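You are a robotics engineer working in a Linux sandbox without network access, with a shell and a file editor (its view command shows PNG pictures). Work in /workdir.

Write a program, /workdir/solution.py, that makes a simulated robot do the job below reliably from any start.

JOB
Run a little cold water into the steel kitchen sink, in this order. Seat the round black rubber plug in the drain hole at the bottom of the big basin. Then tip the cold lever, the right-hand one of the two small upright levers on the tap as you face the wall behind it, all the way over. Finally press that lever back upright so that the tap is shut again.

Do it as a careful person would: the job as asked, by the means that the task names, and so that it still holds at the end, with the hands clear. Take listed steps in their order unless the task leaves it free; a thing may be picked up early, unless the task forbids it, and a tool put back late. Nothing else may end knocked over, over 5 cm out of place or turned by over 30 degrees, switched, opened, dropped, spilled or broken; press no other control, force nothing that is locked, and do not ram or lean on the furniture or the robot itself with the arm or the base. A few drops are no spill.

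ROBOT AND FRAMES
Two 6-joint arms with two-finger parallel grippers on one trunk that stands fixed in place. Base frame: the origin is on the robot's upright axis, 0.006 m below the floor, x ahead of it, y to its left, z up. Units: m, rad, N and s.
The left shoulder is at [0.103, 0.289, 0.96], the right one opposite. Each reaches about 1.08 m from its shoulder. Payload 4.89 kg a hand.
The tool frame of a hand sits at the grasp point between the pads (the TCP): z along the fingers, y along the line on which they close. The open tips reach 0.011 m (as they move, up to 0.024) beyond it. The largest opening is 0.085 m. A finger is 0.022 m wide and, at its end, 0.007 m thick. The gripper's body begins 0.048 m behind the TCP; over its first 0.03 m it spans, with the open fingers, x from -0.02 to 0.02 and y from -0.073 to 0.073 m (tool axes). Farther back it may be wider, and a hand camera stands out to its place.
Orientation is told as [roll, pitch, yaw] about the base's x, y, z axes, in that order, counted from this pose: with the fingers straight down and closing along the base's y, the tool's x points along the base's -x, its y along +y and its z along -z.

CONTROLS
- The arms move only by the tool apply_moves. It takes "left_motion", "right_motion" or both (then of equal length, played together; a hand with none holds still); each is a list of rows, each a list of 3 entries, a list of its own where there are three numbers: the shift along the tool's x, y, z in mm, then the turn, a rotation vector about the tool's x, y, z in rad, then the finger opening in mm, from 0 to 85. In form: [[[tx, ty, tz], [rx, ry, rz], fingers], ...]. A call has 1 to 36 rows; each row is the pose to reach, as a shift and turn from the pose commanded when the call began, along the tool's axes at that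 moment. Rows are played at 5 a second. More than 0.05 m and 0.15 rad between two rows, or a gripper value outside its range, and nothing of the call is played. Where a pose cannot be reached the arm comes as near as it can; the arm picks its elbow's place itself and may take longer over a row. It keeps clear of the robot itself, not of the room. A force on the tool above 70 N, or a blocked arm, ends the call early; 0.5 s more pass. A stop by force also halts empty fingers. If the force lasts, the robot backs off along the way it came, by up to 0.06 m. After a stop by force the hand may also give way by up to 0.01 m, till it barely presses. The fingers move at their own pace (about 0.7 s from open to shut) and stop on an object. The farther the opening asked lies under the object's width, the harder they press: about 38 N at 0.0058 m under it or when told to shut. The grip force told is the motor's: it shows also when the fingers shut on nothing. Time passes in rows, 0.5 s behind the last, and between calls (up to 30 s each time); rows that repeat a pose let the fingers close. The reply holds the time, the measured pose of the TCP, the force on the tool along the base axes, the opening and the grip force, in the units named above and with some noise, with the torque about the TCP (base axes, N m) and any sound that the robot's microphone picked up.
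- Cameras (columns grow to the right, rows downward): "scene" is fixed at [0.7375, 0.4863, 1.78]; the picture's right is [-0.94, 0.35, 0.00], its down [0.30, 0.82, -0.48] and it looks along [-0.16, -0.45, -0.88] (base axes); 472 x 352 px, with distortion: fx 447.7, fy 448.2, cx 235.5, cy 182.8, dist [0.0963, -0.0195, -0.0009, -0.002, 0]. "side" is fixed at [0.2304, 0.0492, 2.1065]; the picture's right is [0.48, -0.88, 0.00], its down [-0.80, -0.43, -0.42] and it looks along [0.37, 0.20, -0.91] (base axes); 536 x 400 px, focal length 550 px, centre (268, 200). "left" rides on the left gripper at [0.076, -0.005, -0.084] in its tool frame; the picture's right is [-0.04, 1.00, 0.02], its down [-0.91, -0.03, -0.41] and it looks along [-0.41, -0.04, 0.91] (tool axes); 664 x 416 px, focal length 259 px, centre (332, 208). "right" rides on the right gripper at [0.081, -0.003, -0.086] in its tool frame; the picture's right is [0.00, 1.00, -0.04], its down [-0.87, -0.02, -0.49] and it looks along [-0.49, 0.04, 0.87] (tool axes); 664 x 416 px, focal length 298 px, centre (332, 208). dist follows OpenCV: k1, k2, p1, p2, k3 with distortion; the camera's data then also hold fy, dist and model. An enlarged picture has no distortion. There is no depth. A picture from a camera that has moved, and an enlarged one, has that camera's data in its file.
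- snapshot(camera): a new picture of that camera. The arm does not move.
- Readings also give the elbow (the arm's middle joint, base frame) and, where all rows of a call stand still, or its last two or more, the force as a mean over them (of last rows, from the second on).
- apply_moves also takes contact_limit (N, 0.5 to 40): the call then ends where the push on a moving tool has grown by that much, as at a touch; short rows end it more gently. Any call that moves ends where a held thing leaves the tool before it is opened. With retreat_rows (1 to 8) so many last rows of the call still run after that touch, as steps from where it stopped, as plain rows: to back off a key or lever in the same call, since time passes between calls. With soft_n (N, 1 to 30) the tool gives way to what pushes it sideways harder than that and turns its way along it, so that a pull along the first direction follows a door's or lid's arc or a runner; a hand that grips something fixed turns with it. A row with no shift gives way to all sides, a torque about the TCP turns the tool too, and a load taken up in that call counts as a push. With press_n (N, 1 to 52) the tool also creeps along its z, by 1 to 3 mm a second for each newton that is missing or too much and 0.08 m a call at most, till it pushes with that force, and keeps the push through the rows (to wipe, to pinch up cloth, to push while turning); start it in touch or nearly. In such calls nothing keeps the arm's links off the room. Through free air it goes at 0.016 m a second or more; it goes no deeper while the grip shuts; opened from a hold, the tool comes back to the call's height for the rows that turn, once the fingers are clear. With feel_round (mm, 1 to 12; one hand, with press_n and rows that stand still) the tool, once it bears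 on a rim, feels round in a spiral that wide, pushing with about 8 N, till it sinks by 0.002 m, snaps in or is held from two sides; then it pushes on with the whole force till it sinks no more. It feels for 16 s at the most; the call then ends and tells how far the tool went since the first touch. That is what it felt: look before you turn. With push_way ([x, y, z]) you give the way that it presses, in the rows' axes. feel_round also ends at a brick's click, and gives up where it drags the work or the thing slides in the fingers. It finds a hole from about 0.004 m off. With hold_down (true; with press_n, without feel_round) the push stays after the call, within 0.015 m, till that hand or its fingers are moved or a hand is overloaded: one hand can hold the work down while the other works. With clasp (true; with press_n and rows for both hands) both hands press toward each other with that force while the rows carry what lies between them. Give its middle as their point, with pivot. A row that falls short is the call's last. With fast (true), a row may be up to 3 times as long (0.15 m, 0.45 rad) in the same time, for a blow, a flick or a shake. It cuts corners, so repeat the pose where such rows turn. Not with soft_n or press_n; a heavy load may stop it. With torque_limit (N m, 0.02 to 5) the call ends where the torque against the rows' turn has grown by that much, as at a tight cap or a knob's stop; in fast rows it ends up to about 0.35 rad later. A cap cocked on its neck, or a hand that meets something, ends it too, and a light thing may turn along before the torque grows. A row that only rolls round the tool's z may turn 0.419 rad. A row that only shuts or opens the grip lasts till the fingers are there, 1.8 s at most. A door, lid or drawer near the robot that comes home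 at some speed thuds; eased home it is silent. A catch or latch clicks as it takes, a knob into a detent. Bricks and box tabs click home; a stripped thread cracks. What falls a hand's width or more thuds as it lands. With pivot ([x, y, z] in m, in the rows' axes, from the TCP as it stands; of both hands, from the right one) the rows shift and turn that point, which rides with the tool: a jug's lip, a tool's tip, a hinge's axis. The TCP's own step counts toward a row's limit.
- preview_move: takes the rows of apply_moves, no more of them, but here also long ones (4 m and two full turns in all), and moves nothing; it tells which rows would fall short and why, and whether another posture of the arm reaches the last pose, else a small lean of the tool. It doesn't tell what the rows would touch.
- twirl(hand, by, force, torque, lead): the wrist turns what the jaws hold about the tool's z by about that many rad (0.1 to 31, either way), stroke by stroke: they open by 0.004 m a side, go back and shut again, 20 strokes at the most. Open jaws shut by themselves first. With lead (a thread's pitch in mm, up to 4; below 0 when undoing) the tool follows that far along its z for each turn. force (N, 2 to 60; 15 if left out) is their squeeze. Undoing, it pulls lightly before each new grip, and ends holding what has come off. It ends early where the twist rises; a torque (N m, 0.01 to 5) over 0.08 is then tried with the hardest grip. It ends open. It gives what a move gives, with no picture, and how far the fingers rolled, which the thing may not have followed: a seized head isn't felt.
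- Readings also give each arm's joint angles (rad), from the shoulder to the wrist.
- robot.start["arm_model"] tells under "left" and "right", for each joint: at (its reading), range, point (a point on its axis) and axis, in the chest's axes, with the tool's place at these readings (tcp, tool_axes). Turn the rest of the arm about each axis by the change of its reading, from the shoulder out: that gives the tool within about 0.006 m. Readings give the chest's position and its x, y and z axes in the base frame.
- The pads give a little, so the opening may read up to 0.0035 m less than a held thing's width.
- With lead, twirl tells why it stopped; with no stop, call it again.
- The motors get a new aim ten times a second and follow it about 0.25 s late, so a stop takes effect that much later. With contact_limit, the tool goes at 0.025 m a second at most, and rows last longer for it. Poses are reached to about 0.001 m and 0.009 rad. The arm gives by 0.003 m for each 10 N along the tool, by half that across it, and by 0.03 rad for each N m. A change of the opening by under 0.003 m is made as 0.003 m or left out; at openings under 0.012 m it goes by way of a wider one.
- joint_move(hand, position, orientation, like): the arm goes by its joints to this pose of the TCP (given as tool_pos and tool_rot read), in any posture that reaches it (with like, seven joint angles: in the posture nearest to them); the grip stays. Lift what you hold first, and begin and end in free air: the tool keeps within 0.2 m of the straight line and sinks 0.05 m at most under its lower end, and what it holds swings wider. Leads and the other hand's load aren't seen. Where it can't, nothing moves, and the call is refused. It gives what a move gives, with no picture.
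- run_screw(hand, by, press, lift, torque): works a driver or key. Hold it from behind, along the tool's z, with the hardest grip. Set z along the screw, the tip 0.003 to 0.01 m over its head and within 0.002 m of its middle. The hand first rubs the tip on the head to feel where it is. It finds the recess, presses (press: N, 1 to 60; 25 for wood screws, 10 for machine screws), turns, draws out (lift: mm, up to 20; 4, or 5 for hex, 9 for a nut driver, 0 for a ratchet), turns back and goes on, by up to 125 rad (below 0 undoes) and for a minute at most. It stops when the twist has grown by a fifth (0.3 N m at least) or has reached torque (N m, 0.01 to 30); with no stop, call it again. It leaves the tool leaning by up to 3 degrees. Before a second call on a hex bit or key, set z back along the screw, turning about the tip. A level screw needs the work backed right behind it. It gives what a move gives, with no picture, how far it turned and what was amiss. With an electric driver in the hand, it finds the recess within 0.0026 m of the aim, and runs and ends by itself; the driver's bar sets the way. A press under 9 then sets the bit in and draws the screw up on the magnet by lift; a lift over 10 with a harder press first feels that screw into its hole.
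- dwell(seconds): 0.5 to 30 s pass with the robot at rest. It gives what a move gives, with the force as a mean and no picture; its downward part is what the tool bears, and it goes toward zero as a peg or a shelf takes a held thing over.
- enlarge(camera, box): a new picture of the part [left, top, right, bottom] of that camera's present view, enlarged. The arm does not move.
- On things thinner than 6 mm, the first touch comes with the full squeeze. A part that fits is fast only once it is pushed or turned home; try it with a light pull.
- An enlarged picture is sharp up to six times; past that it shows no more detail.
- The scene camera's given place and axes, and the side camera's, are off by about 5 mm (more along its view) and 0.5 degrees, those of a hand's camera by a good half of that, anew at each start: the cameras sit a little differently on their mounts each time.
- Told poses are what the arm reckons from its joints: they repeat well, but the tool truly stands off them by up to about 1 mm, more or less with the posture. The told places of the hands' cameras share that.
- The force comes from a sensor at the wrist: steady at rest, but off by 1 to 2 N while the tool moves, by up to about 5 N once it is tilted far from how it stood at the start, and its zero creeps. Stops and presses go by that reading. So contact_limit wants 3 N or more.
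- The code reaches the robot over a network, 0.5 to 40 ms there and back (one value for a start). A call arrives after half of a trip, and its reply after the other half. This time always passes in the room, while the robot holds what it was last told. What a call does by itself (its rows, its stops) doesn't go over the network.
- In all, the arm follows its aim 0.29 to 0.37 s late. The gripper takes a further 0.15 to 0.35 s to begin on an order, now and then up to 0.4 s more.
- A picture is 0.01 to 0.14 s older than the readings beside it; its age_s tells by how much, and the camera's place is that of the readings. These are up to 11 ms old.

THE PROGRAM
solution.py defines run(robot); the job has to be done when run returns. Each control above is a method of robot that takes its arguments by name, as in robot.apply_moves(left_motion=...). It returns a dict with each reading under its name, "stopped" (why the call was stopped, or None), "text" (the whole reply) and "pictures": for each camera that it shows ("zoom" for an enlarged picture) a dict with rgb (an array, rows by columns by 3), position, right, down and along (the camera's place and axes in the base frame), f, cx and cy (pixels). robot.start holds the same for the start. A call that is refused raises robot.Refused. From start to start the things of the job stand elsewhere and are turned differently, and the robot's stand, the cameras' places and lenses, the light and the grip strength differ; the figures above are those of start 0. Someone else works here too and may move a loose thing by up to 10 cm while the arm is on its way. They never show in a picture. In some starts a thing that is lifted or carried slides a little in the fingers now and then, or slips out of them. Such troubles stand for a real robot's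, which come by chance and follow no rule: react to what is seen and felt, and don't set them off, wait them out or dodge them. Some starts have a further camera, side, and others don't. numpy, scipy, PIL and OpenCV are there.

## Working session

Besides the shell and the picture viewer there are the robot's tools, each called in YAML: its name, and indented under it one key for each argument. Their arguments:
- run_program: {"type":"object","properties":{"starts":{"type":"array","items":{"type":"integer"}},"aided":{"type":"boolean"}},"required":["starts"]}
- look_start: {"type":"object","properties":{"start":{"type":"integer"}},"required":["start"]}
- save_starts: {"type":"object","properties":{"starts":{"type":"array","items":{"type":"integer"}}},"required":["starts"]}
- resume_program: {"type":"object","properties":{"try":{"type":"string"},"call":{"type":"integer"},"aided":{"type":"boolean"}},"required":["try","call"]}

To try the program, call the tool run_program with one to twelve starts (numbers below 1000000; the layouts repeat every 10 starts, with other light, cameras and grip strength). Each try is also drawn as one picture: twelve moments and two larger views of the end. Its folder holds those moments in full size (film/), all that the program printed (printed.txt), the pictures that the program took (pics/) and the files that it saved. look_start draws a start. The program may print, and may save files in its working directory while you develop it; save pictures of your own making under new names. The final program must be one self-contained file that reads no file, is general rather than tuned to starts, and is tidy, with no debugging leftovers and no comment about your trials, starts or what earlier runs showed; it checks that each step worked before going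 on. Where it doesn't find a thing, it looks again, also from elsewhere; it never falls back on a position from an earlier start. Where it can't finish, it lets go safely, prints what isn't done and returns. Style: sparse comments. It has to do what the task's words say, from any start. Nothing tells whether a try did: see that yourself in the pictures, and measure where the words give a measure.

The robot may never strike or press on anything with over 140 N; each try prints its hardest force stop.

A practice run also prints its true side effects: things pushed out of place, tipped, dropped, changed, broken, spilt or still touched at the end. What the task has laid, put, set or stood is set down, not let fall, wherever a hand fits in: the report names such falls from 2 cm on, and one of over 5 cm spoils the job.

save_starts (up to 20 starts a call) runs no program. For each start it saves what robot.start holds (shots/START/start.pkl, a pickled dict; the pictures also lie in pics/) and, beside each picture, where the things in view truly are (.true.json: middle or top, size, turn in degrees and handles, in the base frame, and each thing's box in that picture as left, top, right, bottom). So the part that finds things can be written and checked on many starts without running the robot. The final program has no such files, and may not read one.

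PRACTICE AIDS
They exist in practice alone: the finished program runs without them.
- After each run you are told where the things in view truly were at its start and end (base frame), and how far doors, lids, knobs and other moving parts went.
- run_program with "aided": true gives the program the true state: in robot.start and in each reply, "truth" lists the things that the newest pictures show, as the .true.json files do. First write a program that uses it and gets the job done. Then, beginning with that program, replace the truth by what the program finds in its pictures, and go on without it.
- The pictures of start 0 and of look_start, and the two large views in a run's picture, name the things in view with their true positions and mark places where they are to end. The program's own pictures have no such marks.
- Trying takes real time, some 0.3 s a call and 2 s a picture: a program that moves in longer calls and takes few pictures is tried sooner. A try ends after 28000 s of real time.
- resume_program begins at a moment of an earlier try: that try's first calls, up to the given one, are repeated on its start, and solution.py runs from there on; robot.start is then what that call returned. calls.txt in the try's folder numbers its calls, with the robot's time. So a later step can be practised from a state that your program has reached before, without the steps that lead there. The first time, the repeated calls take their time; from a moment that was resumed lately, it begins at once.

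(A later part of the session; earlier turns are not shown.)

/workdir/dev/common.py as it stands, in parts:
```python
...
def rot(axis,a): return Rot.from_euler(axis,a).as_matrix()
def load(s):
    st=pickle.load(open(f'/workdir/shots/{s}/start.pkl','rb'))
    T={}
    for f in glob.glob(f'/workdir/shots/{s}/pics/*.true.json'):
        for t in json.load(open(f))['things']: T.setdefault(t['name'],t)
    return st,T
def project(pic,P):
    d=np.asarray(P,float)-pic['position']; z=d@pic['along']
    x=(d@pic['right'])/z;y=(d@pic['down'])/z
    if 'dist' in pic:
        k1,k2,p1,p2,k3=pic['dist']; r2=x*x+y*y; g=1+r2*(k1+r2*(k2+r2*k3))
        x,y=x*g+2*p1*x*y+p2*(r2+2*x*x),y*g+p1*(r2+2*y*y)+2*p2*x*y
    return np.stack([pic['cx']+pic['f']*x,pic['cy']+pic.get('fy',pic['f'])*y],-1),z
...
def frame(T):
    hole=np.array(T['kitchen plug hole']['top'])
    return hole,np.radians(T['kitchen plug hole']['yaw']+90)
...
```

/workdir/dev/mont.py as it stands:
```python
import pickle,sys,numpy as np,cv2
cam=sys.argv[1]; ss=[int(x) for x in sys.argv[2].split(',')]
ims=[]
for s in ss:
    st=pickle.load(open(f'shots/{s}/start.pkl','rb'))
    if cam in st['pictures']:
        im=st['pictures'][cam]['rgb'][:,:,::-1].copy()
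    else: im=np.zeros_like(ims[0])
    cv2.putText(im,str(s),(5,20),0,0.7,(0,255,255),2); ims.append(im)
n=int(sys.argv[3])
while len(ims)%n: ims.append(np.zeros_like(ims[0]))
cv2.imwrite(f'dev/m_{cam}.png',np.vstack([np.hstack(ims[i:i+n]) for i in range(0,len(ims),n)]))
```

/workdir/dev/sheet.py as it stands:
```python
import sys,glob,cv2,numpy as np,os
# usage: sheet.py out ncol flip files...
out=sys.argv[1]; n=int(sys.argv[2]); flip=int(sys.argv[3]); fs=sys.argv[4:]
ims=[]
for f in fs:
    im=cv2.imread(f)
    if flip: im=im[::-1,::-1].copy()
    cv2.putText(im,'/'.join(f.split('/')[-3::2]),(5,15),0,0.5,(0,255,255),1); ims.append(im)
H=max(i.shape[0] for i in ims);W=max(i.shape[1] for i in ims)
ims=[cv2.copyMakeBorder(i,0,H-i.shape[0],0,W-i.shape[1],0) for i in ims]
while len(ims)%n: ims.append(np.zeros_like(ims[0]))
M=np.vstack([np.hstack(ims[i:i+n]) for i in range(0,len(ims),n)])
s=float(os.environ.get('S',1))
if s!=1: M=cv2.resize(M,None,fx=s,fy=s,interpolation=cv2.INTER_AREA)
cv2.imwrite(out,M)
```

save_starts:
  starts: [20,21,22,23,24,25,26,27,28,29,30,31,32,33,34,35,36,37,38,39]

```text
shots/20: start.pkl, pics/000_scene.true.json, pics/000_right.true.json, pics/000_left.true.json, pics/000_side.true.json
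shots/21: start.pkl, pics/000_scene.true.json, pics/000_right.true.json, pics/000_left.true.json, pics/000_side.true.json
shots/22: start.pkl, pics/000_scene.true.json, pics/000_right.true.json, pics/000_left.true.json, pics/000_side.true.json
shots/23: start.pkl, pics/000_scene.true.json, pics/000_right.true.json, pics/000_left.true.json, pics/000_side.true.json
shots/24: start.pkl, pics/000_scene.true.json, pics/000_right.true.json, pics/000_left.true.json, pics/000_side.true.json
shots/25: start.pkl, pics/000_scene.true.json, pics/000_right.true.json, pics/000_left.true.json, pics/000_side.true.json
shots/26: start.pkl, pics/000_scene.true.json, pics/000_right.true.json, pics/000_left.true.json, pics/000_side.true.json
shots/27: start.pkl, pics/000_scene.true.json, pics/000_right.true.json, pics/000_left.true.json, pics/000_side.true.json
shots/28: start.pkl, pics/000_scene.true.json, pics/000_right.true.json, pics/000_left.true.json, pics/000_side.true.json
shots/29: start.pkl, pics/000_scene.true.json, pics/000_right.true.json, pics/000_left.true.json, pics/000_side.true.json
shots/30: start.pkl, pics/000_scene.true.json, pics/000_right.true.json, pics/000_left.true.json, pics/000_side.true.json
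shots/31: start.pkl, pics/000_scene.true.json, pics/000_right.true.json, pics/000_left.true.json, pics/000_side.true.json
shots/32: start.pkl, pics/000_scene.true.json, pics/000_right.true.json, pics/000_left.true.json, pics/000_side.true.json
shots/33: start.pkl, pics/000_scene.true.json, pics/000_right.true.json, pics/000_left.true.json, pics/000_side.true.json
shots/34: start.pkl, pics/000_scene.true.json, pics/000_right.true.json, pics/000_left.true.json, pics/000_side.true.json
shots/35: start.pkl, pics/000_scene.true.json, pics/000_right.true.json, pics/000_left.true.json
shots/36: start.pkl, pics/000_scene.true.json, pics/000_right.true.json, pics/000_left.true.json, pics/000_side.true.json
shots/37: start.pkl, pics/000_scene.true.json, pics/000_right.true.json, pics/000_left.true.json, pics/000_side.true.json
shots/38: start.pkl, pics/000_scene.true.json, pics/000_right.true.json, pics/000_left.true.json, pics/000_side.true.json
shots/39: start.pkl, pics/000_scene.true.json, pics/000_right.true.json, pics/000_left.true.json, pics/000_side.true.json
```

save_starts:
  starts: [40,41,42,43,44,45,46,47,48,49,50,51,52,53,54,55,56,57,58,59]

```text
shots/40: start.pkl, pics/000_scene.true.json, pics/000_right.true.json, pics/000_left.true.json, pics/000_side.true.json
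shots/41: start.pkl, pics/000_scene.true.json, pics/000_right.true.json, pics/000_left.true.json, pics/000_side.true.json
shots/42: start.pkl, pics/000_scene.true.json, pics/000_right.true.json, pics/000_left.true.json, pics/000_side.true.json
shots/43: start.pkl, pics/000_scene.true.json, pics/000_right.true.json, pics/000_left.true.json, pics/000_side.true.json
shots/44: start.pkl, pics/000_scene.true.json, pics/000_right.true.json, pics/000_left.true.json, pics/000_side.true.json
shots/45: start.pkl, pics/000_scene.true.json, pics/000_right.true.json, pics/000_left.true.json, pics/000_side.true.json
shots/46: start.pkl, pics/000_scene.true.json, pics/000_right.true.json, pics/000_left.true.json, pics/000_side.true.json
shots/47: start.pkl, pics/000_scene.true.json, pics/000_right.true.json, pics/000_left.true.json, pics/000_side.true.json
shots/48: start.pkl, pics/000_scene.true.json, pics/000_right.true.json, pics/000_left.true.json, pics/000_side.true.json
shots/49: start.pkl, pics/000_scene.true.json, pics/000_right.true.json, pics/000_left.true.json, pics/000_side.true.json
shots/50: start.pkl, pics/000_scene.true.json, pics/000_right.true.json, pics/000_left.true.json, pics/000_side.true.json
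shots/51: start.pkl, pics/000_scene.true.json, pics/000_right.true.json, pics/000_left.true.json, pics/000_side.true.json
shots/52: start.pkl, pics/000_scene.true.json, pics/000_right.true.json, pics/000_left.true.json, pics/000_side.true.json
shots/53: start.pkl, pics/000_scene.true.json, pics/000_right.true.json, pics/000_left.true.json, pics/000_side.true.json
shots/54: start.pkl, pics/000_scene.true.json, pics/000_right.true.json, pics/000_left.true.json, pics/000_side.true.json
shots/55: start.pkl, pics/000_scene.true.json, pics/000_right.true.json, pics/000_left.true.json, pics/000_side.true.json
shots/56: start.pkl, pics/000_scene.true.json, pics/000_right.true.json, pics/000_left.true.json, pics/000_side.true.json
shots/57: start.pkl, pics/000_scene.true.json, pics/000_right.true.json, pics/000_left.true.json, pics/000_side.true.json
shots/58: start.pkl, pics/000_scene.true.json, pics/000_right.true.json, pics/000_left.true.json, pics/000_side.true.json
shots/59: start.pkl, pics/000_scene.true.json, pics/000_right.true.json, pics/000_left.true.json, pics/000_side.true.json
```

```bash
cd /workdir && python3 dev/mont.py side 1,2,3,4,5,6,7,9,10,11,15,18 4; cd dev; python3 - <<'E'
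from common import *
for s in range(60):
    st,T=load(s); 
    if 'kitchen plug hole' not in T: print(s,'nohole'); continue
    h,th=frame(T);S=rot('z',th)
    print(s,h,np.degrees(th).round(),((np.array(T['sink plug']['centre'])-h)@S).round(3) if 'sink plug' in T else None,T.get('cold tap lever',{}).get('now'),T.get('kitchen tap spout',{}).get('now'),T.get('microwave door',{}).get('now'),st['left_tool_pos'],st['right_tool_pos'],st['left_tool_rot'],[c for c,p in st['pictures'].items() if 'dist' in p])
E
```

```text
0 [0.677 0.099 0.757] 5.0 [-0.073  0.251  0.147] 0.0 0.0 None [0.4988, 0.4237, 1.2005] [0.3864, -0.034, 1.1842] [0.0, 0.0, -0.001] ['scene']
1 [ 0.663 -0.2    0.756] -7.0 [-0.07   0.263  0.148] 0.0 0.0 None [0.5206, 0.2075, 1.165] [0.5096, -0.2323, 1.1504] [0.0, 0.0, 0.0] ['scene']
2 [ 0.665 -0.166  0.754] -6.0 [-0.073  0.255  0.147] 0.0 0.0 None [0.4478, 0.1556, 1.2263] [0.484, -0.2822, 1.1689] [0.0, 0.0, -0.002] ['scene']
3 [ 0.632 -0.125  0.743] -4.0 [0.065 0.259 0.147] 0.0 0.0 None [0.5314, 0.1779, 1.1611] [0.4414, -0.173, 1.2234] [0.0, 0.0, 0.0] ['scene']
4 [ 0.608 -0.007  0.758] -4.0 [0.065 0.26  0.148] 0.0 0.0 None [0.5601, 0.3649, 1.1561] [0.382, -0.0662, 1.2232] [0.0, 0.0, 0.0] ['scene']
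5 [ 0.614 -0.088  0.751] 0.0 [0.09  0.255 0.147] 0.0 0.0 0.0 [0.499, 0.2546, 1.1473] [0.5263, -0.1923, 1.1707] [0.0, 0.0, 0.0] ['scene']
6 [0.659 0.216 0.745] 7.0 [0.049 0.261 0.148] 0.0 0.0 0.0 [0.443, 0.3959, 1.1809] [0.3879, -0.0066, 1.1867] [0.0, 0.0, 0.0] ['scene']
7 [0.857 0.28  0.742] -2.0 [0.051 0.262 0.147] 0.0 None 0.0 [0.5048, 0.4563, 1.1415] [0.4708, -0.0565, 1.176] [0.0, -0.002, 0.0] ['scene']
8 [ 0.651 -0.122  0.754] -7.0 [0.004 0.247 0.148] 0.0 0.0 None [0.5847, 0.2353, 1.1437] [0.5242, -0.1989, 1.1827] [0.0, 0.0, 0.0] ['scene']
9 [ 0.615 -0.038  0.759] -3.0 [-0.079  0.263  0.147] 0.0 0.0 0.0 [0.4779, 0.2934, 1.1523] [0.449, -0.1525, 1.1738] [0.002, 0.0, -0.001] ['scene']
10 [ 0.64  -0.055  0.743] 5.0 [-0.072  0.252  0.147] 0.0 0.0 None [0.5257, 0.339, 1.2113] [0.5374, -0.1588, 1.1787] [0.0, 0.0, -0.002] ['scene']
11 [ 0.625 -0.095  0.752] -7.0 [-0.07   0.263  0.147] 0.0 0.0 0.0 [0.5167, 0.2173, 1.2031] [0.4218, -0.2166, 1.2018] [0.0, 0.0, 0.002] ['scene']
12 [ 0.625 -0.062  0.742] -6.0 [-0.073  0.256  0.147] 0.0 0.0 0.0 [0.4759, 0.2961, 1.1947] [0.4506, -0.1477, 1.2068] [0.0, 0.0, 0.0] ['scene']
13 [ 0.632 -0.125  0.758] -4.0 [0.065 0.259 0.147] 0.0 0.0 0.0 [0.455, 0.1354, 1.2149] [0.526, -0.1932, 1.1665] [0.0, 0.0, 0.002] ['scene']
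14 [ 0.6   -0.107  0.754] -4.0 [0.066 0.26  0.147] 0.0 0.0 None [0.4938, 0.2658, 1.1926] [0.4274, -0.2052, 1.1783] [0.0, 0.0, 0.002] ['scene']
15 [0.714 0.011 0.745] 0.0 [0.091 0.255 0.147] 0.0 None 0.0 [0.4512, 0.3322, 1.2017] [0.4603, -0.1142, 1.1663] [0.0, 0.0, 0.0] ['scene']
16 [0.659 0.216 0.751] 7.0 [0.049 0.261 0.147] 0.0 0.0 0.0 [0.5371, 0.4973, 1.1308] [0.4741, -0.0046, 1.1416] [-0.002, 0.0, 0.004] ['scene']
17 [0.857 0.28  0.75 ] -2.0 [0.051 0.262 0.148] 0.0 None None [0.4904, 0.5724, 1.1401] [0.3872, 0.0263, 1.2203] [0.002, 0.0, 0.0] ['scene']
18 [ 0.75  -0.134  0.742] -7.0 [0.005 0.247 0.147] 0.0 None None [0.5039, 0.2455, 1.2225] [0.5157, -0.2198, 1.1269] [0.0, -0.002, -0.003] ['scene']
19 [ 0.615 -0.038  0.752] -3.0 [-0.079  0.263  0.147] 0.0 0.0 0.0 [0.5739, 0.3209, 1.133] [0.465, -0.0928, 1.1989] [0.0, 0.0, -0.002] ['scene']
20 [ 0.64  -0.055  0.757] 5.0 [-0.072  0.252  0.147] 0.0 0.0 0.0 [0.5155, 0.2199, 1.1383] [0.5164, -0.218, 1.1365] [0.0, 0.0, 0.0] ['scene']
21 [ 0.663 -0.2    0.752] -7.0 [-0.07   0.263  0.147] 0.0 0.0 None [0.5506, 0.1051, 1.1289] [0.5112, -0.2304, 1.1729] [0.0, 0.0, 0.0] ['scene']
22 [ 0.665 -0.166  0.754] -6.0 [-0.073  0.255  0.147] 0.0 0.0 None [0.5173, 0.2157, 1.1938] [0.5044, -0.243, 1.1992] [0.0, -0.002, 0.0] ['scene']
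23 [ 0.632 -0.125  0.742] -4.0 [0.065 0.259 0.148] 0.0 0.0 None [0.5146, 0.2219, 1.1412] [0.524, -0.2001, 1.1214] [0.0, 0.0, 0.0] ['scene']
24 [ 0.608 -0.007  0.752] -4.0 [0.065 0.26  0.148] 0.0 0.0 0.0 [0.4998, 0.2543, 1.2226] [0.4578, -0.1221, 1.1856] [0.0, 0.0, 0.0] ['scene']
25 [0.714 0.011 0.752] 0.0 [0.091 0.255 0.148] 0.0 None None [0.4691, 0.3074, 1.2222] [0.4677, -0.0791, 1.1715] [0.0, 0.0, 0.0] ['scene']
26 [0.659 0.216 0.745] 7.0 [0.049 0.261 0.148] 0.0 None 0.0 [0.3406, 0.4449, 1.1777] [0.4732, 0.0302, 1.1465] [0.0, 0.0, 0.0] ['scene']
27 [ 0.642 -0.112  0.759] -2.0 [0.051 0.262 0.148] 0.0 0.0 0.0 [0.5282, 0.1877, 1.1874] [0.5014, -0.2505, 1.173] [0.0, 0.0, 0.0] ['scene']
28 [ 0.75  -0.134  0.748] -7.0 [0.005 0.247 0.147] 0.0 None 0.0 [0.5169, 0.2169, 1.187] [0.4881, -0.2762, 1.1237] [0.0, 0.002, 0.0] ['scene']
29 [ 0.615 -0.038  0.76 ] -3.0 [-0.079  0.263  0.148] 0.0 0.0 None [0.4823, 0.2861, 1.1574] [0.4493, -0.1523, 1.1665] [0.0, 0.0, 0.0] ['scene']
30 [ 0.64  -0.055  0.758] 5.0 [-0.072  0.252  0.148] 0.0 0.0 0.0 [0.5347, 0.3502, 1.168] [0.4479, -0.1568, 1.234] [-0.001, -0.002, 0.003] ['scene']
31 [ 0.625 -0.095  0.746] -7.0 [-0.07   0.263  0.147] 0.0 0.0 None [0.5037, 0.246, 1.1973] [0.4316, -0.1967, 1.2088] [0.0, 0.0, 0.0] ['scene']
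32 [ 0.615 -0.162  0.743] -6.0 [-0.073  0.256  0.147] 0.0 0.0 None [0.5281, 0.1875, 1.1877] [0.5063, -0.2399, 1.1566] [0.0, -0.002, 0.0] ['scene']
33 [ 0.632 -0.125  0.745] -4.0 [0.065 0.259 0.148] 0.0 0.0 None [0.5351, 0.1667, 1.1621] [0.4481, -0.1551, 1.1252] [0.0, 0.0, 0.0] ['scene']
34 [ 0.647 -0.16   0.758] -4.0 [0.065 0.26  0.148] 0.0 0.0 None [0.5775, 0.2502, 1.1558] [0.4991, -0.2536, 1.1767] [0.0, 0.0, 0.0] ['scene']
35 [ 0.614 -0.088  0.759] 0.0 [0.09  0.255 0.147] 0.0 0.0 None [0.4865, 0.278, 1.1771] [0.454, -0.1372, 1.1678] [0.0, 0.0, 0.0] ['scene']
36 [ 0.751 -0.126  0.753] 7.0 [0.049 0.261 0.148] 0.0 None None [0.5124, 0.2274, 1.2204] [0.4484, -0.1546, 1.2147] [0.0, 0.0, 0.0] ['scene']
37 [ 0.69  -0.164  0.745] -2.0 [0.051 0.262 0.147] 0.0 0.0 None [0.5375, 0.1588, 1.1522] [0.557, -0.2701, 1.1327] [-0.004, 0.004, 0.005] ['scene']
38 [ 0.75  -0.134  0.741] -7.0 [0.005 0.247 0.148] 0.0 None 0.0 [0.5127, 0.2263, 1.2169] [0.514, -0.2247, 1.223] [0.0, 0.0, 0.0] ['scene']
39 [ 0.661 -0.14   0.741] -3.0 [-0.08   0.263  0.148] 0.0 0.0 None [0.5427, 0.266, 1.1788] [0.4939, -0.2644, 1.1196] [0.0, 0.002, 0.0] ['scene']
40 [ 0.694 -0.1    0.755] 5.0 [-0.072  0.251  0.148] 0.0 0.0 None [0.5181, 0.2133, 1.2037] [0.5402, -0.15, 1.1463] [0.002, 0.0, 0.0] ['scene']
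41 [ 0.625 -0.095  0.744] -7.0 [-0.07   0.263  0.148] 0.0 0.0 None [0.5238, 0.1983, 1.2011] [0.5189, -0.2117, 1.1445] [0.0, 0.002, 0.0] ['scene']
42 [ 0.665 -0.166  0.757] -6.0 [-0.073  0.255  0.148] 0.0 0.0 None [0.451, 0.1461, 1.2093] [0.5055, -0.2415, 1.1596] [0.0, 0.0, -0.002] ['scene']
43 [ 0.585 -0.072  0.757] -4.0 [0.065 0.259 0.147] 0.0 0.0 None [0.5712, 0.3129, 1.1853] [0.449, -0.1528, 1.2004] [0.0, 0.0, 0.0] ['scene']
44 [ 0.6   -0.107  0.746] -4.0 [0.066 0.26  0.148] 0.0 0.0 None [0.5161, 0.2196, 1.1219] [0.4194, -0.2211, 1.1221] [-0.002, 0.0, 0.0] ['scene']
45 [ 0.614 -0.088  0.76 ] 0.0 [0.09  0.255 0.148] 0.0 0.0 None [0.6245, 0.311, 1.1437] [0.5232, -0.2027, 1.1338] [0.0, 0.002, -0.002] ['scene']
46 [0.588 0.812 0.756] 7.0 [0.048 0.26  0.148] 0.0 None 0.0 [0.3341, 0.4498, 1.1539] [0.388, 0.004, 1.2364] [0.0, 0.0, 0.0] ['scene']
47 [0.857 0.28  0.753] -2.0 [0.051 0.262 0.147] 0.0 None 0.0 [0.5411, 0.5621, 1.185] [0.4737, -0.0263, 1.1482] [0.0, 0.0, 0.0] ['scene']
48 [ 0.762 -0.035  0.741] -7.0 [0.005 0.247 0.148] 0.0 None 0.0 [0.5196, 0.2102, 1.1625] [0.5415, -0.1456, 1.1512] [0.0, 0.0, 0.0] ['scene']
49 [ 0.615 -0.038  0.746] -3.0 [-0.079  0.263  0.147] 0.0 0.0 0.0 [0.5678, 0.3827, 1.2031] [0.4454, -0.1621, 1.152] [0.0, 0.002, 0.0] ['scene']
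50 [ 0.694 -0.1    0.749] 5.0 [-0.072  0.251  0.148] 0.0 0.0 None [0.5275, 0.1893, 1.1856] [0.5182, -0.2122, 1.1556] [0.0, 0.0, 0.0] ['scene']
51 [ 0.581 -0.039  0.759] -7.0 [-0.07   0.263  0.147] 0.0 0.0 None [0.482, 0.2864, 1.1899] [0.3774, -0.0917, 1.1794] [0.0, 0.0, 0.0] ['scene']
52 [ 0.615 -0.162  0.75 ] -6.0 [-0.073  0.256  0.148] 0.0 0.0 None [0.5208, 0.2066, 1.1754] [0.5095, -0.2336, 1.1924] [0.0, 0.0, 0.0] ['scene']
53 [ 0.585 -0.072  0.76 ] -4.0 [0.065 0.259 0.148] 0.0 0.0 None [0.4993, 0.2545, 1.1458] [0.4571, -0.1258, 1.2168] [-0.001, -0.001, 0.0] ['scene']
54 [ 0.608 -0.007  0.742] -4.0 [0.065 0.26  0.148] 0.0 0.0 0.0 [0.4795, 0.29, 1.224] [0.4434, -0.1678, 1.2147] [0.0, 0.0, 0.0] ['scene']
55 [0.714 0.011 0.742] 0.0 [0.091 0.255 0.148] 0.0 0.0 None [0.4539, 0.3291, 1.2175] [0.5489, -0.1131, 1.1235] [0.0, 0.0, 0.0] ['scene']
56 [0.659 0.216 0.748] 7.0 [0.049 0.261 0.148] 0.0 0.0 0.0 [0.4874, 0.4556, 1.1955] [0.3874, 0.0236, 1.194] [0.0, -0.002, 0.0] ['scene']
57 [0.857 0.28  0.757] -2.0 [0.051 0.262 0.147] 0.0 None 0.0 [0.5368, 0.4481, 1.1655] [0.4735, 0.0227, 1.1713] [0.0, -0.002, 0.002] ['scene']
58 [ 0.75  -0.134  0.756] -7.0 [0.005 0.247 0.148] 0.0 None None [0.4379, 0.1806, 1.2234] [0.4856, -0.2793, 1.1749] [0.0, 0.0, 0.0] ['scene']
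59 [ 0.661 -0.14   0.758] -3.0 [-0.08   0.263  0.147] 0.0 0.0 0.0 [0.5215, 0.2051, 1.21] [0.49, -0.2716, 1.2389] [0.0, 0.0, -0.002] ['scene']
```

View /workdir/dev/m_side.png

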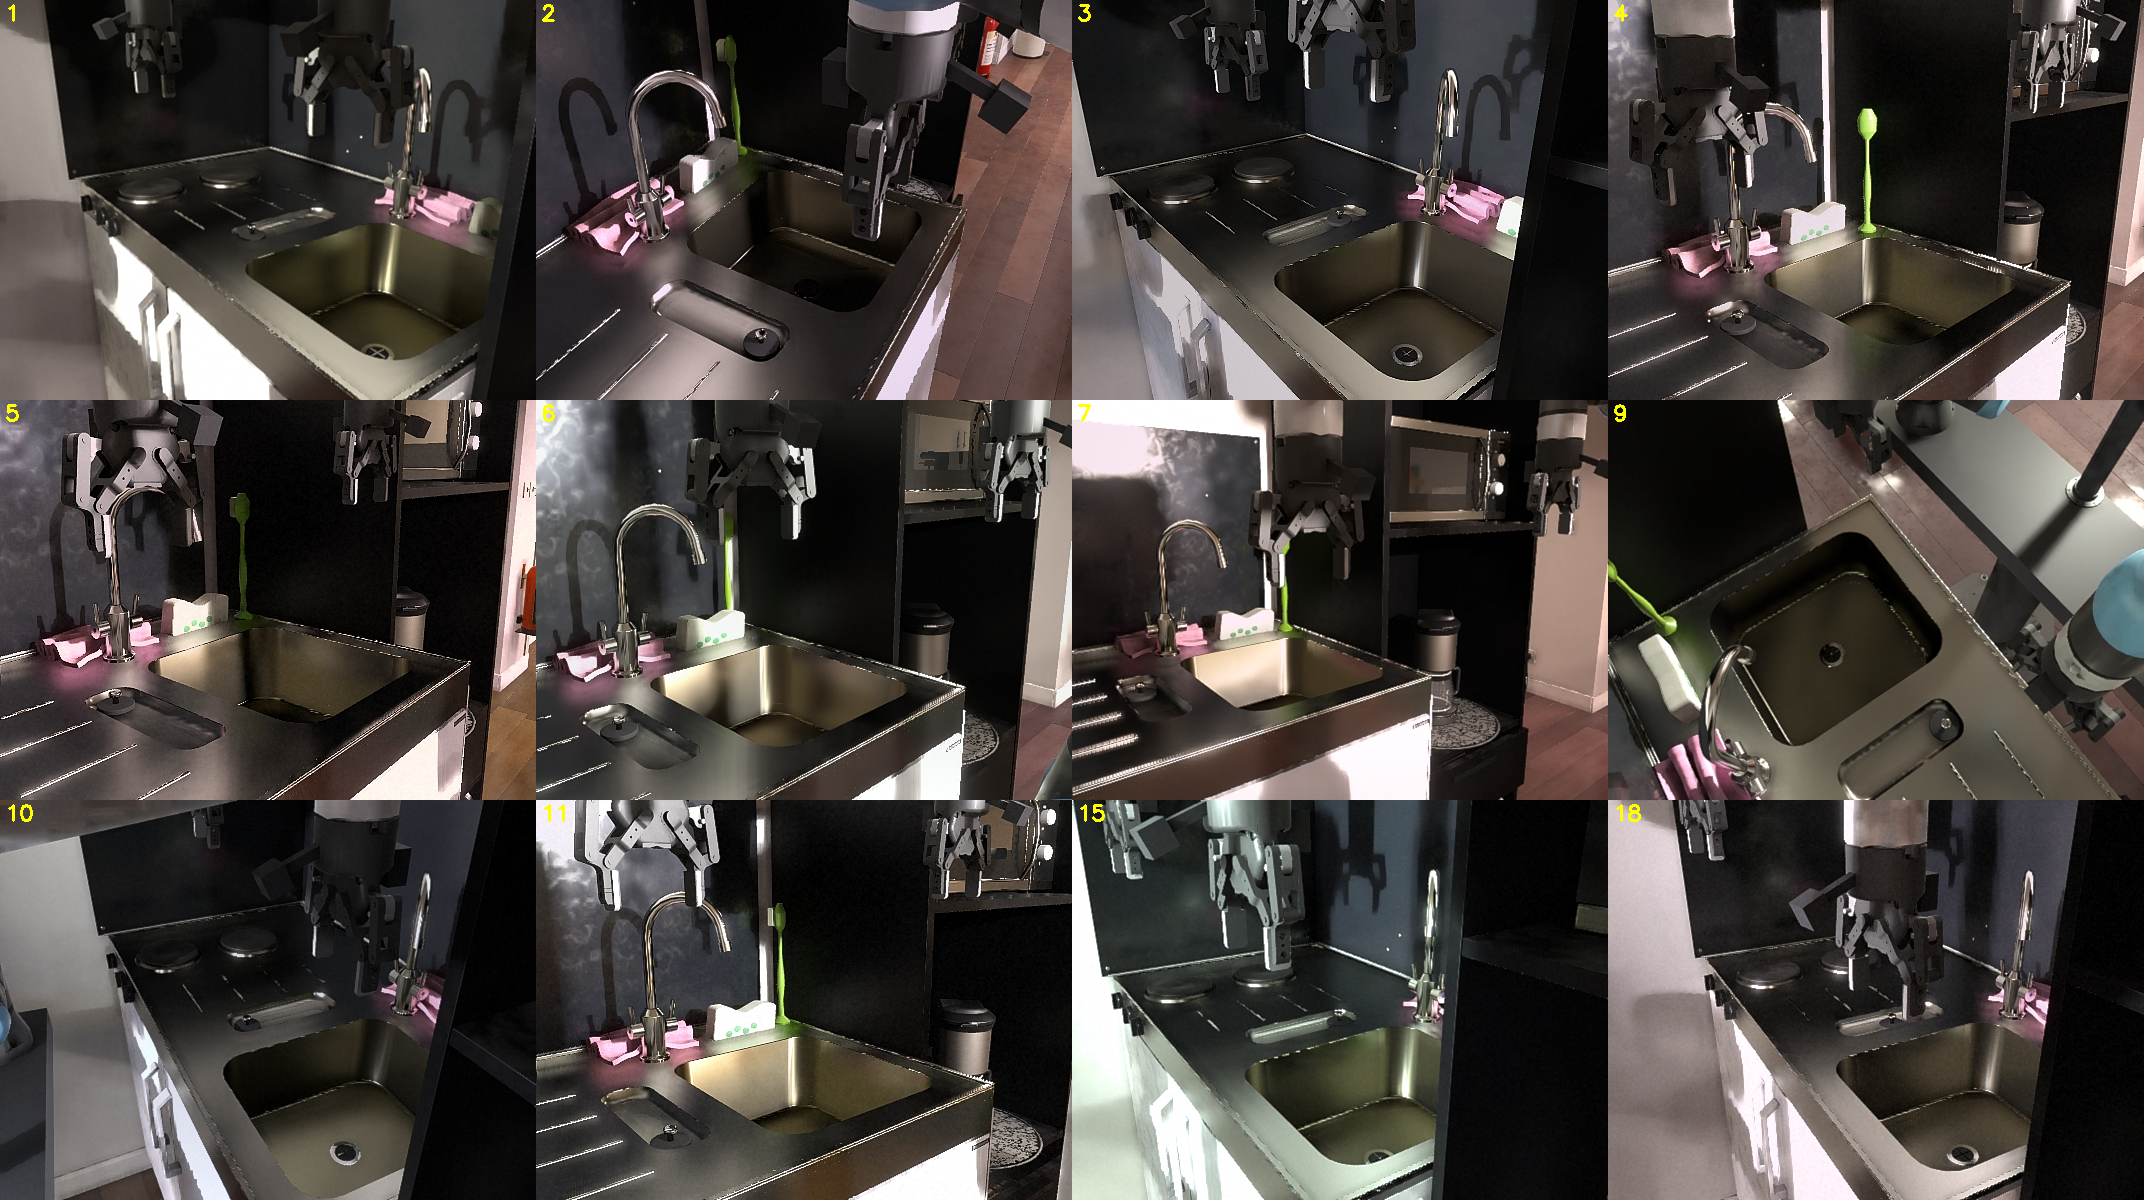

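save_starts:
  starts: [60,61,62,63,64,65,66,67,68,69,70,71,72,73,74,75,76,77,78,79]

```text
shots/60: start.pkl, pics/000_scene.true.json, pics/000_right.true.json, pics/000_left.true.json, pics/000_side.true.json
shots/61: start.pkl, pics/000_scene.true.json, pics/000_right.true.json, pics/000_left.true.json, pics/000_side.true.json
shots/62: start.pkl, pics/000_scene.true.json, pics/000_right.true.json, pics/000_left.true.json, pics/000_side.true.json
shots/63: start.pkl, pics/000_scene.true.json, pics/000_right.true.json, pics/000_left.true.json, pics/000_side.true.json
shots/64: start.pkl, pics/000_scene.true.json, pics/000_right.true.json, pics/000_left.true.json, pics/000_side.true.json
shots/65: start.pkl, pics/000_scene.true.json, pics/000_right.true.json, pics/000_left.true.json, pics/000_side.true.json
shots/66: start.pkl, pics/000_scene.true.json, pics/000_right.true.json, pics/000_left.true.json, pics/000_side.true.json
shots/67: start.pkl, pics/000_scene.true.json, pics/000_right.true.json, pics/000_left.true.json, pics/000_side.true.json
shots/68: start.pkl, pics/000_scene.true.json, pics/000_right.true.json, pics/000_left.true.json, pics/000_side.true.json
shots/69: start.pkl, pics/000_scene.true.json, pics/000_right.true.json, pics/000_left.true.json
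shots/70: start.pkl, pics/000_scene.true.json, pics/000_right.true.json, pics/000_left.true.json, pics/000_side.true.json
shots/71: start.pkl, pics/000_scene.true.json, pics/000_right.true.json, pics/000_left.true.json, pics/000_side.true.json
shots/72: start.pkl, pics/000_scene.true.json, pics/000_right.true.json, pics/000_left.true.json, pics/000_side.true.json
shots/73: start.pkl, pics/000_scene.true.json, pics/000_right.true.json, pics/000_left.true.json, pics/000_side.true.json
shots/74: start.pkl, pics/000_scene.true.json, pics/000_right.true.json, pics/000_left.true.json, pics/000_side.true.json
shots/75: start.pkl, pics/000_scene.true.json, pics/000_right.true.json, pics/000_left.true.json, pics/000_side.true.json
shots/76: start.pkl, pics/000_scene.true.json, pics/000_right.true.json, pics/000_left.true.json, pics/000_side.true.json
shots/77: start.pkl, pics/000_scene.true.json, pics/000_right.true.json, pics/000_left.true.json, pics/000_side.true.json
shots/78: start.pkl, pics/000_scene.true.json, pics/000_right.true.json, pics/000_left.true.json, pics/000_side.true.json
shots/79: start.pkl, pics/000_scene.true.json, pics/000_right.true.json, pics/000_left.true.json, pics/000_side.true.json
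```

save_starts:
  starts: [80,81,82,83,84,85,86,87,88,89,90,91,92,93,94,95,96,97,98,99]

```text
shots/80: start.pkl, pics/000_scene.true.json, pics/000_right.true.json, pics/000_left.true.json, pics/000_side.true.json
shots/81: start.pkl, pics/000_scene.true.json, pics/000_right.true.json, pics/000_left.true.json, pics/000_side.true.json
shots/82: start.pkl, pics/000_scene.true.json, pics/000_right.true.json, pics/000_left.true.json, pics/000_side.true.json
shots/83: start.pkl, pics/000_scene.true.json, pics/000_right.true.json, pics/000_left.true.json, pics/000_side.true.json
shots/84: start.pkl, pics/000_scene.true.json, pics/000_right.true.json, pics/000_left.true.json, pics/000_side.true.json
shots/85: start.pkl, pics/000_scene.true.json, pics/000_right.true.json, pics/000_left.true.json, pics/000_side.true.json
shots/86: start.pkl, pics/000_scene.true.json, pics/000_right.true.json, pics/000_left.true.json, pics/000_side.true.json
shots/87: start.pkl, pics/000_scene.true.json, pics/000_right.true.json, pics/000_left.true.json, pics/000_side.true.json
shots/88: start.pkl, pics/000_scene.true.json, pics/000_right.true.json, pics/000_left.true.json, pics/000_side.true.json
shots/89: start.pkl, pics/000_scene.true.json, pics/000_right.true.json, pics/000_left.true.json, pics/000_side.true.json
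shots/90: start.pkl, pics/000_scene.true.json, pics/000_right.true.json, pics/000_left.true.json, pics/000_side.true.json
shots/91: start.pkl, pics/000_scene.true.json, pics/000_right.true.json, pics/000_left.true.json
shots/92: start.pkl, pics/000_scene.true.json, pics/000_right.true.json, pics/000_left.true.json, pics/000_side.true.json
shots/93: start.pkl, pics/000_scene.true.json, pics/000_right.true.json, pics/000_left.true.json, pics/000_side.true.json
shots/94: start.pkl, pics/000_scene.true.json, pics/000_right.true.json, pics/000_left.true.json, pics/000_side.true.json
shots/95: start.pkl, pics/000_scene.true.json, pics/000_right.true.json, pics/000_left.true.json, pics/000_side.true.json
shots/96: start.pkl, pics/000_scene.true.json, pics/000_right.true.json, pics/000_left.true.json, pics/000_side.true.json
shots/97: start.pkl, pics/000_scene.true.json, pics/000_right.true.json, pics/000_left.true.json, pics/000_side.true.json
shots/98: start.pkl, pics/000_scene.true.json, pics/000_right.true.json, pics/000_left.true.json, pics/000_side.true.json
shots/99: start.pkl, pics/000_scene.true.json, pics/000_right.true.json, pics/000_left.true.json, pics/000_side.true.json
```

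save_starts:
  starts: [100,101,102,103,104,105,106,107,108,109,110,111,112,113,114,115,116,117,118,119]

```text
shots/100: start.pkl, pics/000_scene.true.json, pics/000_right.true.json, pics/000_left.true.json, pics/000_side.true.json
shots/101: start.pkl, pics/000_scene.true.json, pics/000_right.true.json, pics/000_left.true.json, pics/000_side.true.json
shots/102: start.pkl, pics/000_scene.true.json, pics/000_right.true.json, pics/000_left.true.json, pics/000_side.true.json
shots/103: start.pkl, pics/000_scene.true.json, pics/000_right.true.json, pics/000_left.true.json, pics/000_side.true.json
shots/104: start.pkl, pics/000_scene.true.json, pics/000_right.true.json, pics/000_left.true.json, pics/000_side.true.json
shots/105: start.pkl, pics/000_scene.true.json, pics/000_right.true.json, pics/000_left.true.json, pics/000_side.true.json
shots/106: start.pkl, pics/000_scene.true.json, pics/000_right.true.json, pics/000_left.true.json, pics/000_side.true.json
shots/107: start.pkl, pics/000_scene.true.json, pics/000_right.true.json, pics/000_left.true.json, pics/000_side.true.json
shots/108: start.pkl, pics/000_scene.true.json, pics/000_right.true.json, pics/000_left.true.json, pics/000_side.true.json
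shots/109: start.pkl, pics/000_scene.true.json, pics/000_right.true.json, pics/000_left.true.json, pics/000_side.true.json
shots/110: start.pkl, pics/000_scene.true.json, pics/000_right.true.json, pics/000_left.true.json, pics/000_side.true.json
shots/111: start.pkl, pics/000_scene.true.json, pics/000_right.true.json, pics/000_left.true.json, pics/000_side.true.json
shots/112: start.pkl, pics/000_scene.true.json, pics/000_right.true.json, pics/000_left.true.json, pics/000_side.true.json
shots/113: start.pkl, pics/000_scene.true.json, pics/000_right.true.json, pics/000_left.true.json, pics/000_side.true.json
shots/114: start.pkl, pics/000_scene.true.json, pics/000_right.true.json, pics/000_left.true.json, pics/000_side.true.json
shots/115: start.pkl, pics/000_scene.true.json, pics/000_right.true.json, pics/000_left.true.json, pics/000_side.true.json
shots/116: start.pkl, pics/000_scene.true.json, pics/000_right.true.json, pics/000_left.true.json, pics/000_side.true.json
shots/117: start.pkl, pics/000_scene.true.json, pics/000_right.true.json, pics/000_left.true.json, pics/000_side.true.json
shots/118: start.pkl, pics/000_scene.true.json, pics/000_right.true.json, pics/000_left.true.json, pics/000_side.true.json
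shots/119: start.pkl, pics/000_scene.true.json, pics/000_right.true.json, pics/000_left.true.json, pics/000_side.true.json
```

save_starts:
  starts: [120,121,122,123,124,125,126,127,128,129,130,131,132,133,134,135,136,137,138,139]

```text
shots/120: start.pkl, pics/000_scene.true.json, pics/000_right.true.json, pics/000_left.true.json, pics/000_side.true.json
shots/121: start.pkl, pics/000_scene.true.json, pics/000_right.true.json, pics/000_left.true.json, pics/000_side.true.json
shots/122: start.pkl, pics/000_scene.true.json, pics/000_right.true.json, pics/000_left.true.json, pics/000_side.true.json
shots/123: start.pkl, pics/000_scene.true.json, pics/000_right.true.json, pics/000_left.true.json, pics/000_side.true.json
shots/124: start.pkl, pics/000_scene.true.json, pics/000_right.true.json, pics/000_left.true.json, pics/000_side.true.json
shots/125: start.pkl, pics/000_scene.true.json, pics/000_right.true.json, pics/000_left.true.json, pics/000_side.true.json
shots/126: start.pkl, pics/000_scene.true.json, pics/000_right.true.json, pics/000_left.true.json, pics/000_side.true.json
shots/127: start.pkl, pics/000_scene.true.json, pics/000_right.true.json, pics/000_left.true.json, pics/000_side.true.json
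shots/128: start.pkl, pics/000_scene.true.json, pics/000_right.true.json, pics/000_left.true.json, pics/000_side.true.json
shots/129: start.pkl, pics/000_scene.true.json, pics/000_right.true.json, pics/000_left.true.json, pics/000_side.true.json
shots/130: start.pkl, pics/000_scene.true.json, pics/000_right.true.json, pics/000_left.true.json, pics/000_side.true.json
shots/131: start.pkl, pics/000_scene.true.json, pics/000_right.true.json, pics/000_left.true.json, pics/000_side.true.json
shots/132: start.pkl, pics/000_scene.true.json, pics/000_right.true.json, pics/000_left.true.json, pics/000_side.true.json
shots/133: start.pkl, pics/000_scene.true.json, pics/000_right.true.json, pics/000_left.true.json, pics/000_side.true.json
shots/134: start.pkl, pics/000_scene.true.json, pics/000_right.true.json, pics/000_left.true.json, pics/000_side.true.json
shots/135: start.pkl, pics/000_scene.true.json, pics/000_right.true.json, pics/000_left.true.json
shots/136: start.pkl, pics/000_scene.true.json, pics/000_right.true.json, pics/000_left.true.json, pics/000_side.true.json
shots/137: start.pkl, pics/000_scene.true.json, pics/000_right.true.json, pics/000_left.true.json, pics/000_side.true.json
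shots/138: start.pkl, pics/000_scene.true.json, pics/000_right.true.json, pics/000_left.true.json, pics/000_side.true.json
shots/139: start.pkl, pics/000_scene.true.json, pics/000_right.true.json, pics/000_left.true.json, pics/000_side.true.json
```

save_starts:
  starts: [146,156,166,176,186,196,206,216,147,157,167,177,187,197,140,150,160,170,180,190]

```text
shots/146: start.pkl, pics/000_scene.true.json, pics/000_right.true.json, pics/000_left.true.json, pics/000_side.true.json
shots/156: start.pkl, pics/000_scene.true.json, pics/000_right.true.json, pics/000_left.true.json, pics/000_side.true.json
shots/166: start.pkl, pics/000_scene.true.json, pics/000_right.true.json, pics/000_left.true.json, pics/000_side.true.json
shots/176: start.pkl, pics/000_scene.true.json, pics/000_right.true.json, pics/000_left.true.json, pics/000_side.true.json
shots/186: start.pkl, pics/000_scene.true.json, pics/000_right.true.json, pics/000_left.true.json, pics/000_side.true.json
shots/196: start.pkl, pics/000_scene.true.json, pics/000_right.true.json, pics/000_left.true.json, pics/000_side.true.json
shots/206: start.pkl, pics/000_scene.true.json, pics/000_right.true.json, pics/000_left.true.json, pics/000_side.true.json
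shots/216: start.pkl, pics/000_scene.true.json, pics/000_right.true.json, pics/000_left.true.json, pics/000_side.true.json
shots/147: start.pkl, pics/000_scene.true.json, pics/000_right.true.json, pics/000_left.true.json, pics/000_side.true.json
shots/157: start.pkl, pics/000_scene.true.json, pics/000_right.true.json, pics/000_left.true.json, pics/000_side.true.json
shots/167: start.pkl, pics/000_scene.true.json, pics/000_right.true.json, pics/000_left.true.json, pics/000_side.true.json
shots/177: start.pkl, pics/000_scene.true.json, pics/000_right.true.json, pics/000_left.true.json, pics/000_side.true.json
shots/187: start.pkl, pics/000_scene.true.json, pics/000_right.true.json, pics/000_left.true.json, pics/000_side.true.json
shots/197: start.pkl, pics/000_scene.true.json, pics/000_right.true.json, pics/000_left.true.json, pics/000_side.true.json
shots/140: start.pkl, pics/000_scene.true.json, pics/000_right.true.json, pics/000_left.true.json, pics/000_side.true.json
shots/150: start.pkl, pics/000_scene.true.json, pics/000_right.true.json, pics/000_left.true.json
shots/160: start.pkl, pics/000_scene.true.json, pics/000_right.true.json, pics/000_left.true.json, pics/000_side.true.json
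shots/170: start.pkl, pics/000_scene.true.json, pics/000_right.true.json, pics/000_left.true.json, pics/000_side.true.json
shots/180: start.pkl, pics/000_scene.true.json, pics/000_right.true.json, pics/000_left.true.json, pics/000_side.true.json
shots/190: start.pkl, pics/000_scene.true.json, pics/000_right.true.json, pics/000_left.true.json, pics/000_side.true.json
```

```bash
cd /workdir/dev; cat > stands.py <<'E'
from common import *
import os,collections
D=collections.defaultdict(list)
for s in sorted(int(x) for x in os.listdir('../shots')):
    st,T=load(s); 
    if 'kitchen plug hole' not in T: print(s,'nohole'); continue
    h,th=frame(T)
    D[(s%10,round(h[0],2),round(h[1],2),round(np.degrees(th)))].append(s)
for k in sorted(D): print([float(x) for x in k],D[k])
E
python3 stands.py; cd ..; python3 dev/sheet.py dev/s.png 2 0 shots/46/pics/*.png
```

```text
[0.0, 0.64, -0.06, 5.0] [10, 20, 30, 70, 80, 90, 100, 110, 130, 140, 150, 170, 180]
[0.0, 0.68, 0.1, 5.0] [0, 120]
[0.0, 0.69, -0.1, 5.0] [40, 50, 160]
[0.0, 0.75, -0.14, 5.0] [60, 190]
[1.0, 0.58, -0.04, -7.0] [51]
[1.0, 0.62, -0.1, -7.0] [11, 31, 41, 61, 71, 81, 91, 131]
[1.0, 0.66, -0.2, -7.0] [1, 21, 101, 111, 121]
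[2.0, 0.62, -0.16, -6.0] [32, 52, 82, 122, 132]
[2.0, 0.62, -0.06, -6.0] [12, 102]
[2.0, 0.66, -0.17, -6.0] [2, 22, 42, 62, 72, 92, 112]
[3.0, 0.58, -0.07, -4.0] [43, 53, 83, 93, 113]
[3.0, 0.59, -0.07, -4.0] [63]
[3.0, 0.63, -0.12, -4.0] [3, 13, 23, 33, 73, 103, 123, 133]
[4.0, 0.6, -0.11, -4.0] [14, 44, 114]
[4.0, 0.61, -0.01, -4.0] [4, 24, 54, 64, 74, 124, 134]
[4.0, 0.64, -0.21, -4.0] [104]
[4.0, 0.65, -0.16, -4.0] [34]
[4.0, 0.65, -0.06, -4.0] [94]
[4.0, 0.74, 0.48, -4.0] [84]
[5.0, 0.61, -0.09, 0.0] [5, 35, 45, 85, 95, 105, 115, 135]
[5.0, 0.62, 0.61, 0.0] [65]
[5.0, 0.66, -0.14, 0.0] [75]
[5.0, 0.71, 0.01, 0.0] [15, 25, 55]
[5.0, 0.77, 0.46, 0.0] [125]
[6.0, 0.59, 0.81, 7.0] [46]
[6.0, 0.66, 0.22, 7.0] [6, 16, 26, 56, 96, 106, 116, 126, 136, 146, 156, 196, 206, 216]
[6.0, 0.7, -0.08, 7.0] [66, 76, 86, 166, 186]
[6.0, 0.75, -0.13, 7.0] [36]
[6.0, 0.8, 0.28, 7.0] [176]
[7.0, 0.59, -0.06, -2.0] [87]
[7.0, 0.64, -0.11, -2.0] [27, 97, 107, 197]
[7.0, 0.69, -0.16, -2.0] [37, 117]
[7.0, 0.86, 0.28, -2.0] [7, 17, 47, 57, 67, 77, 127, 137, 147, 157, 167, 177, 187]
[8.0, 0.65, -0.12, -7.0] [8, 88, 98, 118]
[8.0, 0.75, -0.13, -7.0] [18, 28, 38, 58, 68, 78, 108, 128, 138]
[8.0, 0.76, -0.04, -7.0] [48]
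[9.0, 0.58, 0.41, -3.0] [89, 139]
[9.0, 0.62, -0.04, -3.0] [9, 19, 29, 49, 99, 119, 129]
[9.0, 0.66, -0.14, -3.0] [39, 59, 69, 79, 109]
```

View /workdir/dev/s.png

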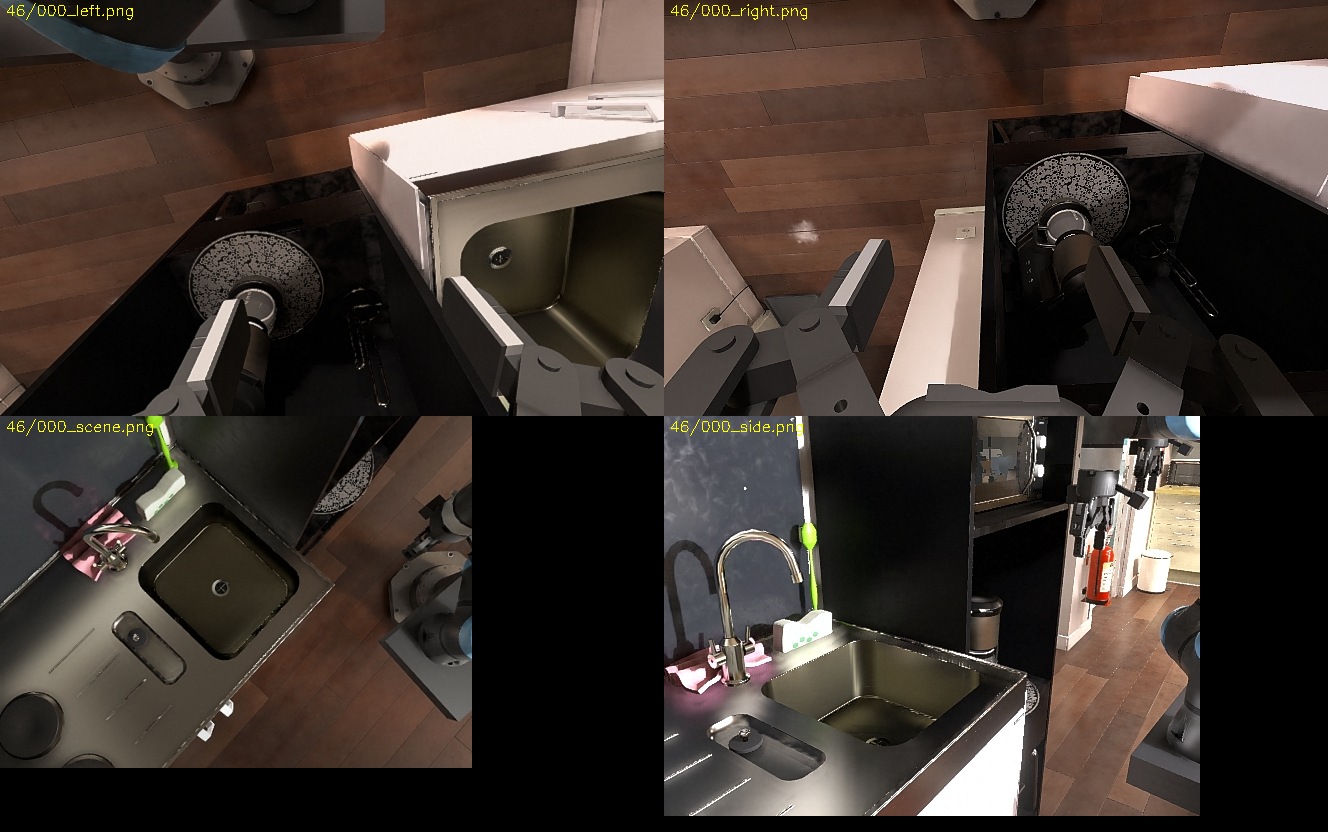

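```bash
cd /workdir/dev; cat >> common.py <<'E'
import os
ALL=sorted(int(x) for x in os.listdir('/workdir/shots'))
YAW={0:4.95,1:-6.6,2:-5.8,3:-4.1,4:-4.1,5:-0.45,6:6.75,7:-2.25,8:-6.95,9:-2.55}
def frame2(s,T):
    return np.array(T['kitchen plug hole']['top']),np.radians(YAW[s%10])
def ortho(pic,h,th,w,ur,vr,res):
    u=np.arange(ur[1],ur[0],-res);v=np.arange(vr[1],vr[0],-res)
    P=np.stack(np.broadcast_arrays(u[:,None],v[None,:],w),-1)@rot('z',th).T+h
    uv,z=project(pic,P);uv=(uv-0.5).astype(np.float32)
    return cv2.remap(pic['rgb'],uv[...,0],uv[...,1],cv2.INTER_LINEAR)
E
cat > avg.py <<'E'
from common import *
import collections
Y=collections.defaultdict(list)
D=[]
for s in ALL:
    st,T=load(s);D.append((s,st['pictures'],T))
    if 'back plate knob' in T and 'cold tap lever' in T:
        d=np.array(T['back plate knob']['pivot'])-T['cold tap lever']['pivot'];Y[s%10].append(np.degrees(np.arctan2(d[1],d[0]))-141.66)
print({k:np.mean(v).round(2) for k,v in Y.items()})
print(np.mean([(np.array(T['cold tap lever']['pivot'])-frame2(s,T)[0])@rot('z',frame2(s,T)[1]) for s,p,T in D if 'cold tap lever' in T],0))
print(np.mean([(np.array(T['cold tap lever']['handles'][0])-frame2(s,T)[0])@rot('z',frame2(s,T)[1]) for s,p,T in D if 'cold tap lever' in T],0))
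print(np.mean([np.array(T['sink plug']['foot_top_z']+[T['sink plug']['handles'][0][2]])-frame2(s,T)[0][2] for s,p,T in D if 'sink plug' in T],0))
for w in np.arange(0.135,0.16,0.003):
    acc=0;n=0
    for s,P,T in D[:80]:
        h,th=frame2(s,T)
        for c in P:
            o=ortho(P[c],h,th,w,(-.2,.2),(-.2,.2),0.002).astype(np.float32).mean(2)
            m=cv2.erode((o>0).astype(np.uint8),np.ones((5,5)));o=np.log(o+15)
            acc=acc+m*np.minimum(np.hypot(cv2.Sobel(o,-1,1,0),cv2.Sobel(o,-1,0,1)),1.5);n=n+m
    print(round(w,3),((acc/n)**2).mean())
acc=0;n=0;col=0
for s,P,T in D:
    h,th=frame2(s,T)
    for c in P:
        oc=ortho(P[c],h,th,0.147,(-.3,.45),(-.3,.9),0.001).astype(np.float32);o=oc.mean(2)
        m=cv2.erode((o>0).astype(np.uint8),np.ones((9,9)));o=np.log(o+15)
        acc=acc+m*np.minimum(np.hypot(cv2.Sobel(o,-1,1,0),cv2.Sobel(o,-1,0,1)),1.);n=n+m.astype(int);col=col+oc*m[...,None]
E=acc/n;np.save('E.npy',E)
cv2.imwrite('s.png',np.vstack([np.dstack([E/E.max()*255]*3),(col/n[...,None])[...,::-1]*1.5]))
E
python3 avg.py
```

```text
{0: np.float64(4.96), 1: np.float64(-6.64), 2: np.float64(-5.69), 3: np.float64(-4.03), 5: np.float64(-0.38), 8: np.float64(-6.99), 9: np.float64(-2.62), 4: np.float64(-4.17), 6: np.float64(6.73), 7: np.float64(-2.24)}
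[0.22990135 0.15304609 0.20748125]
[0.22671441 0.11392715 0.24246875]
[0.1349375  0.159975   0.15638125]
0.135 inf
0.138 inf
0.141 inf
0.144 inf
0.147 inf
0.15 inf
0.153 inf
0.156 inf
0.159 inf/workdir/dev/avg.py:21: RuntimeWarning: divide by zero encountered in divide
  print(round(w,3),((acc/n)**2).mean())
[ WARN:0@36.714] global loadsave.cpp:1063 imwrite_ Unsupported depth image for selected encoder is fallbacked to CV_8U.
```

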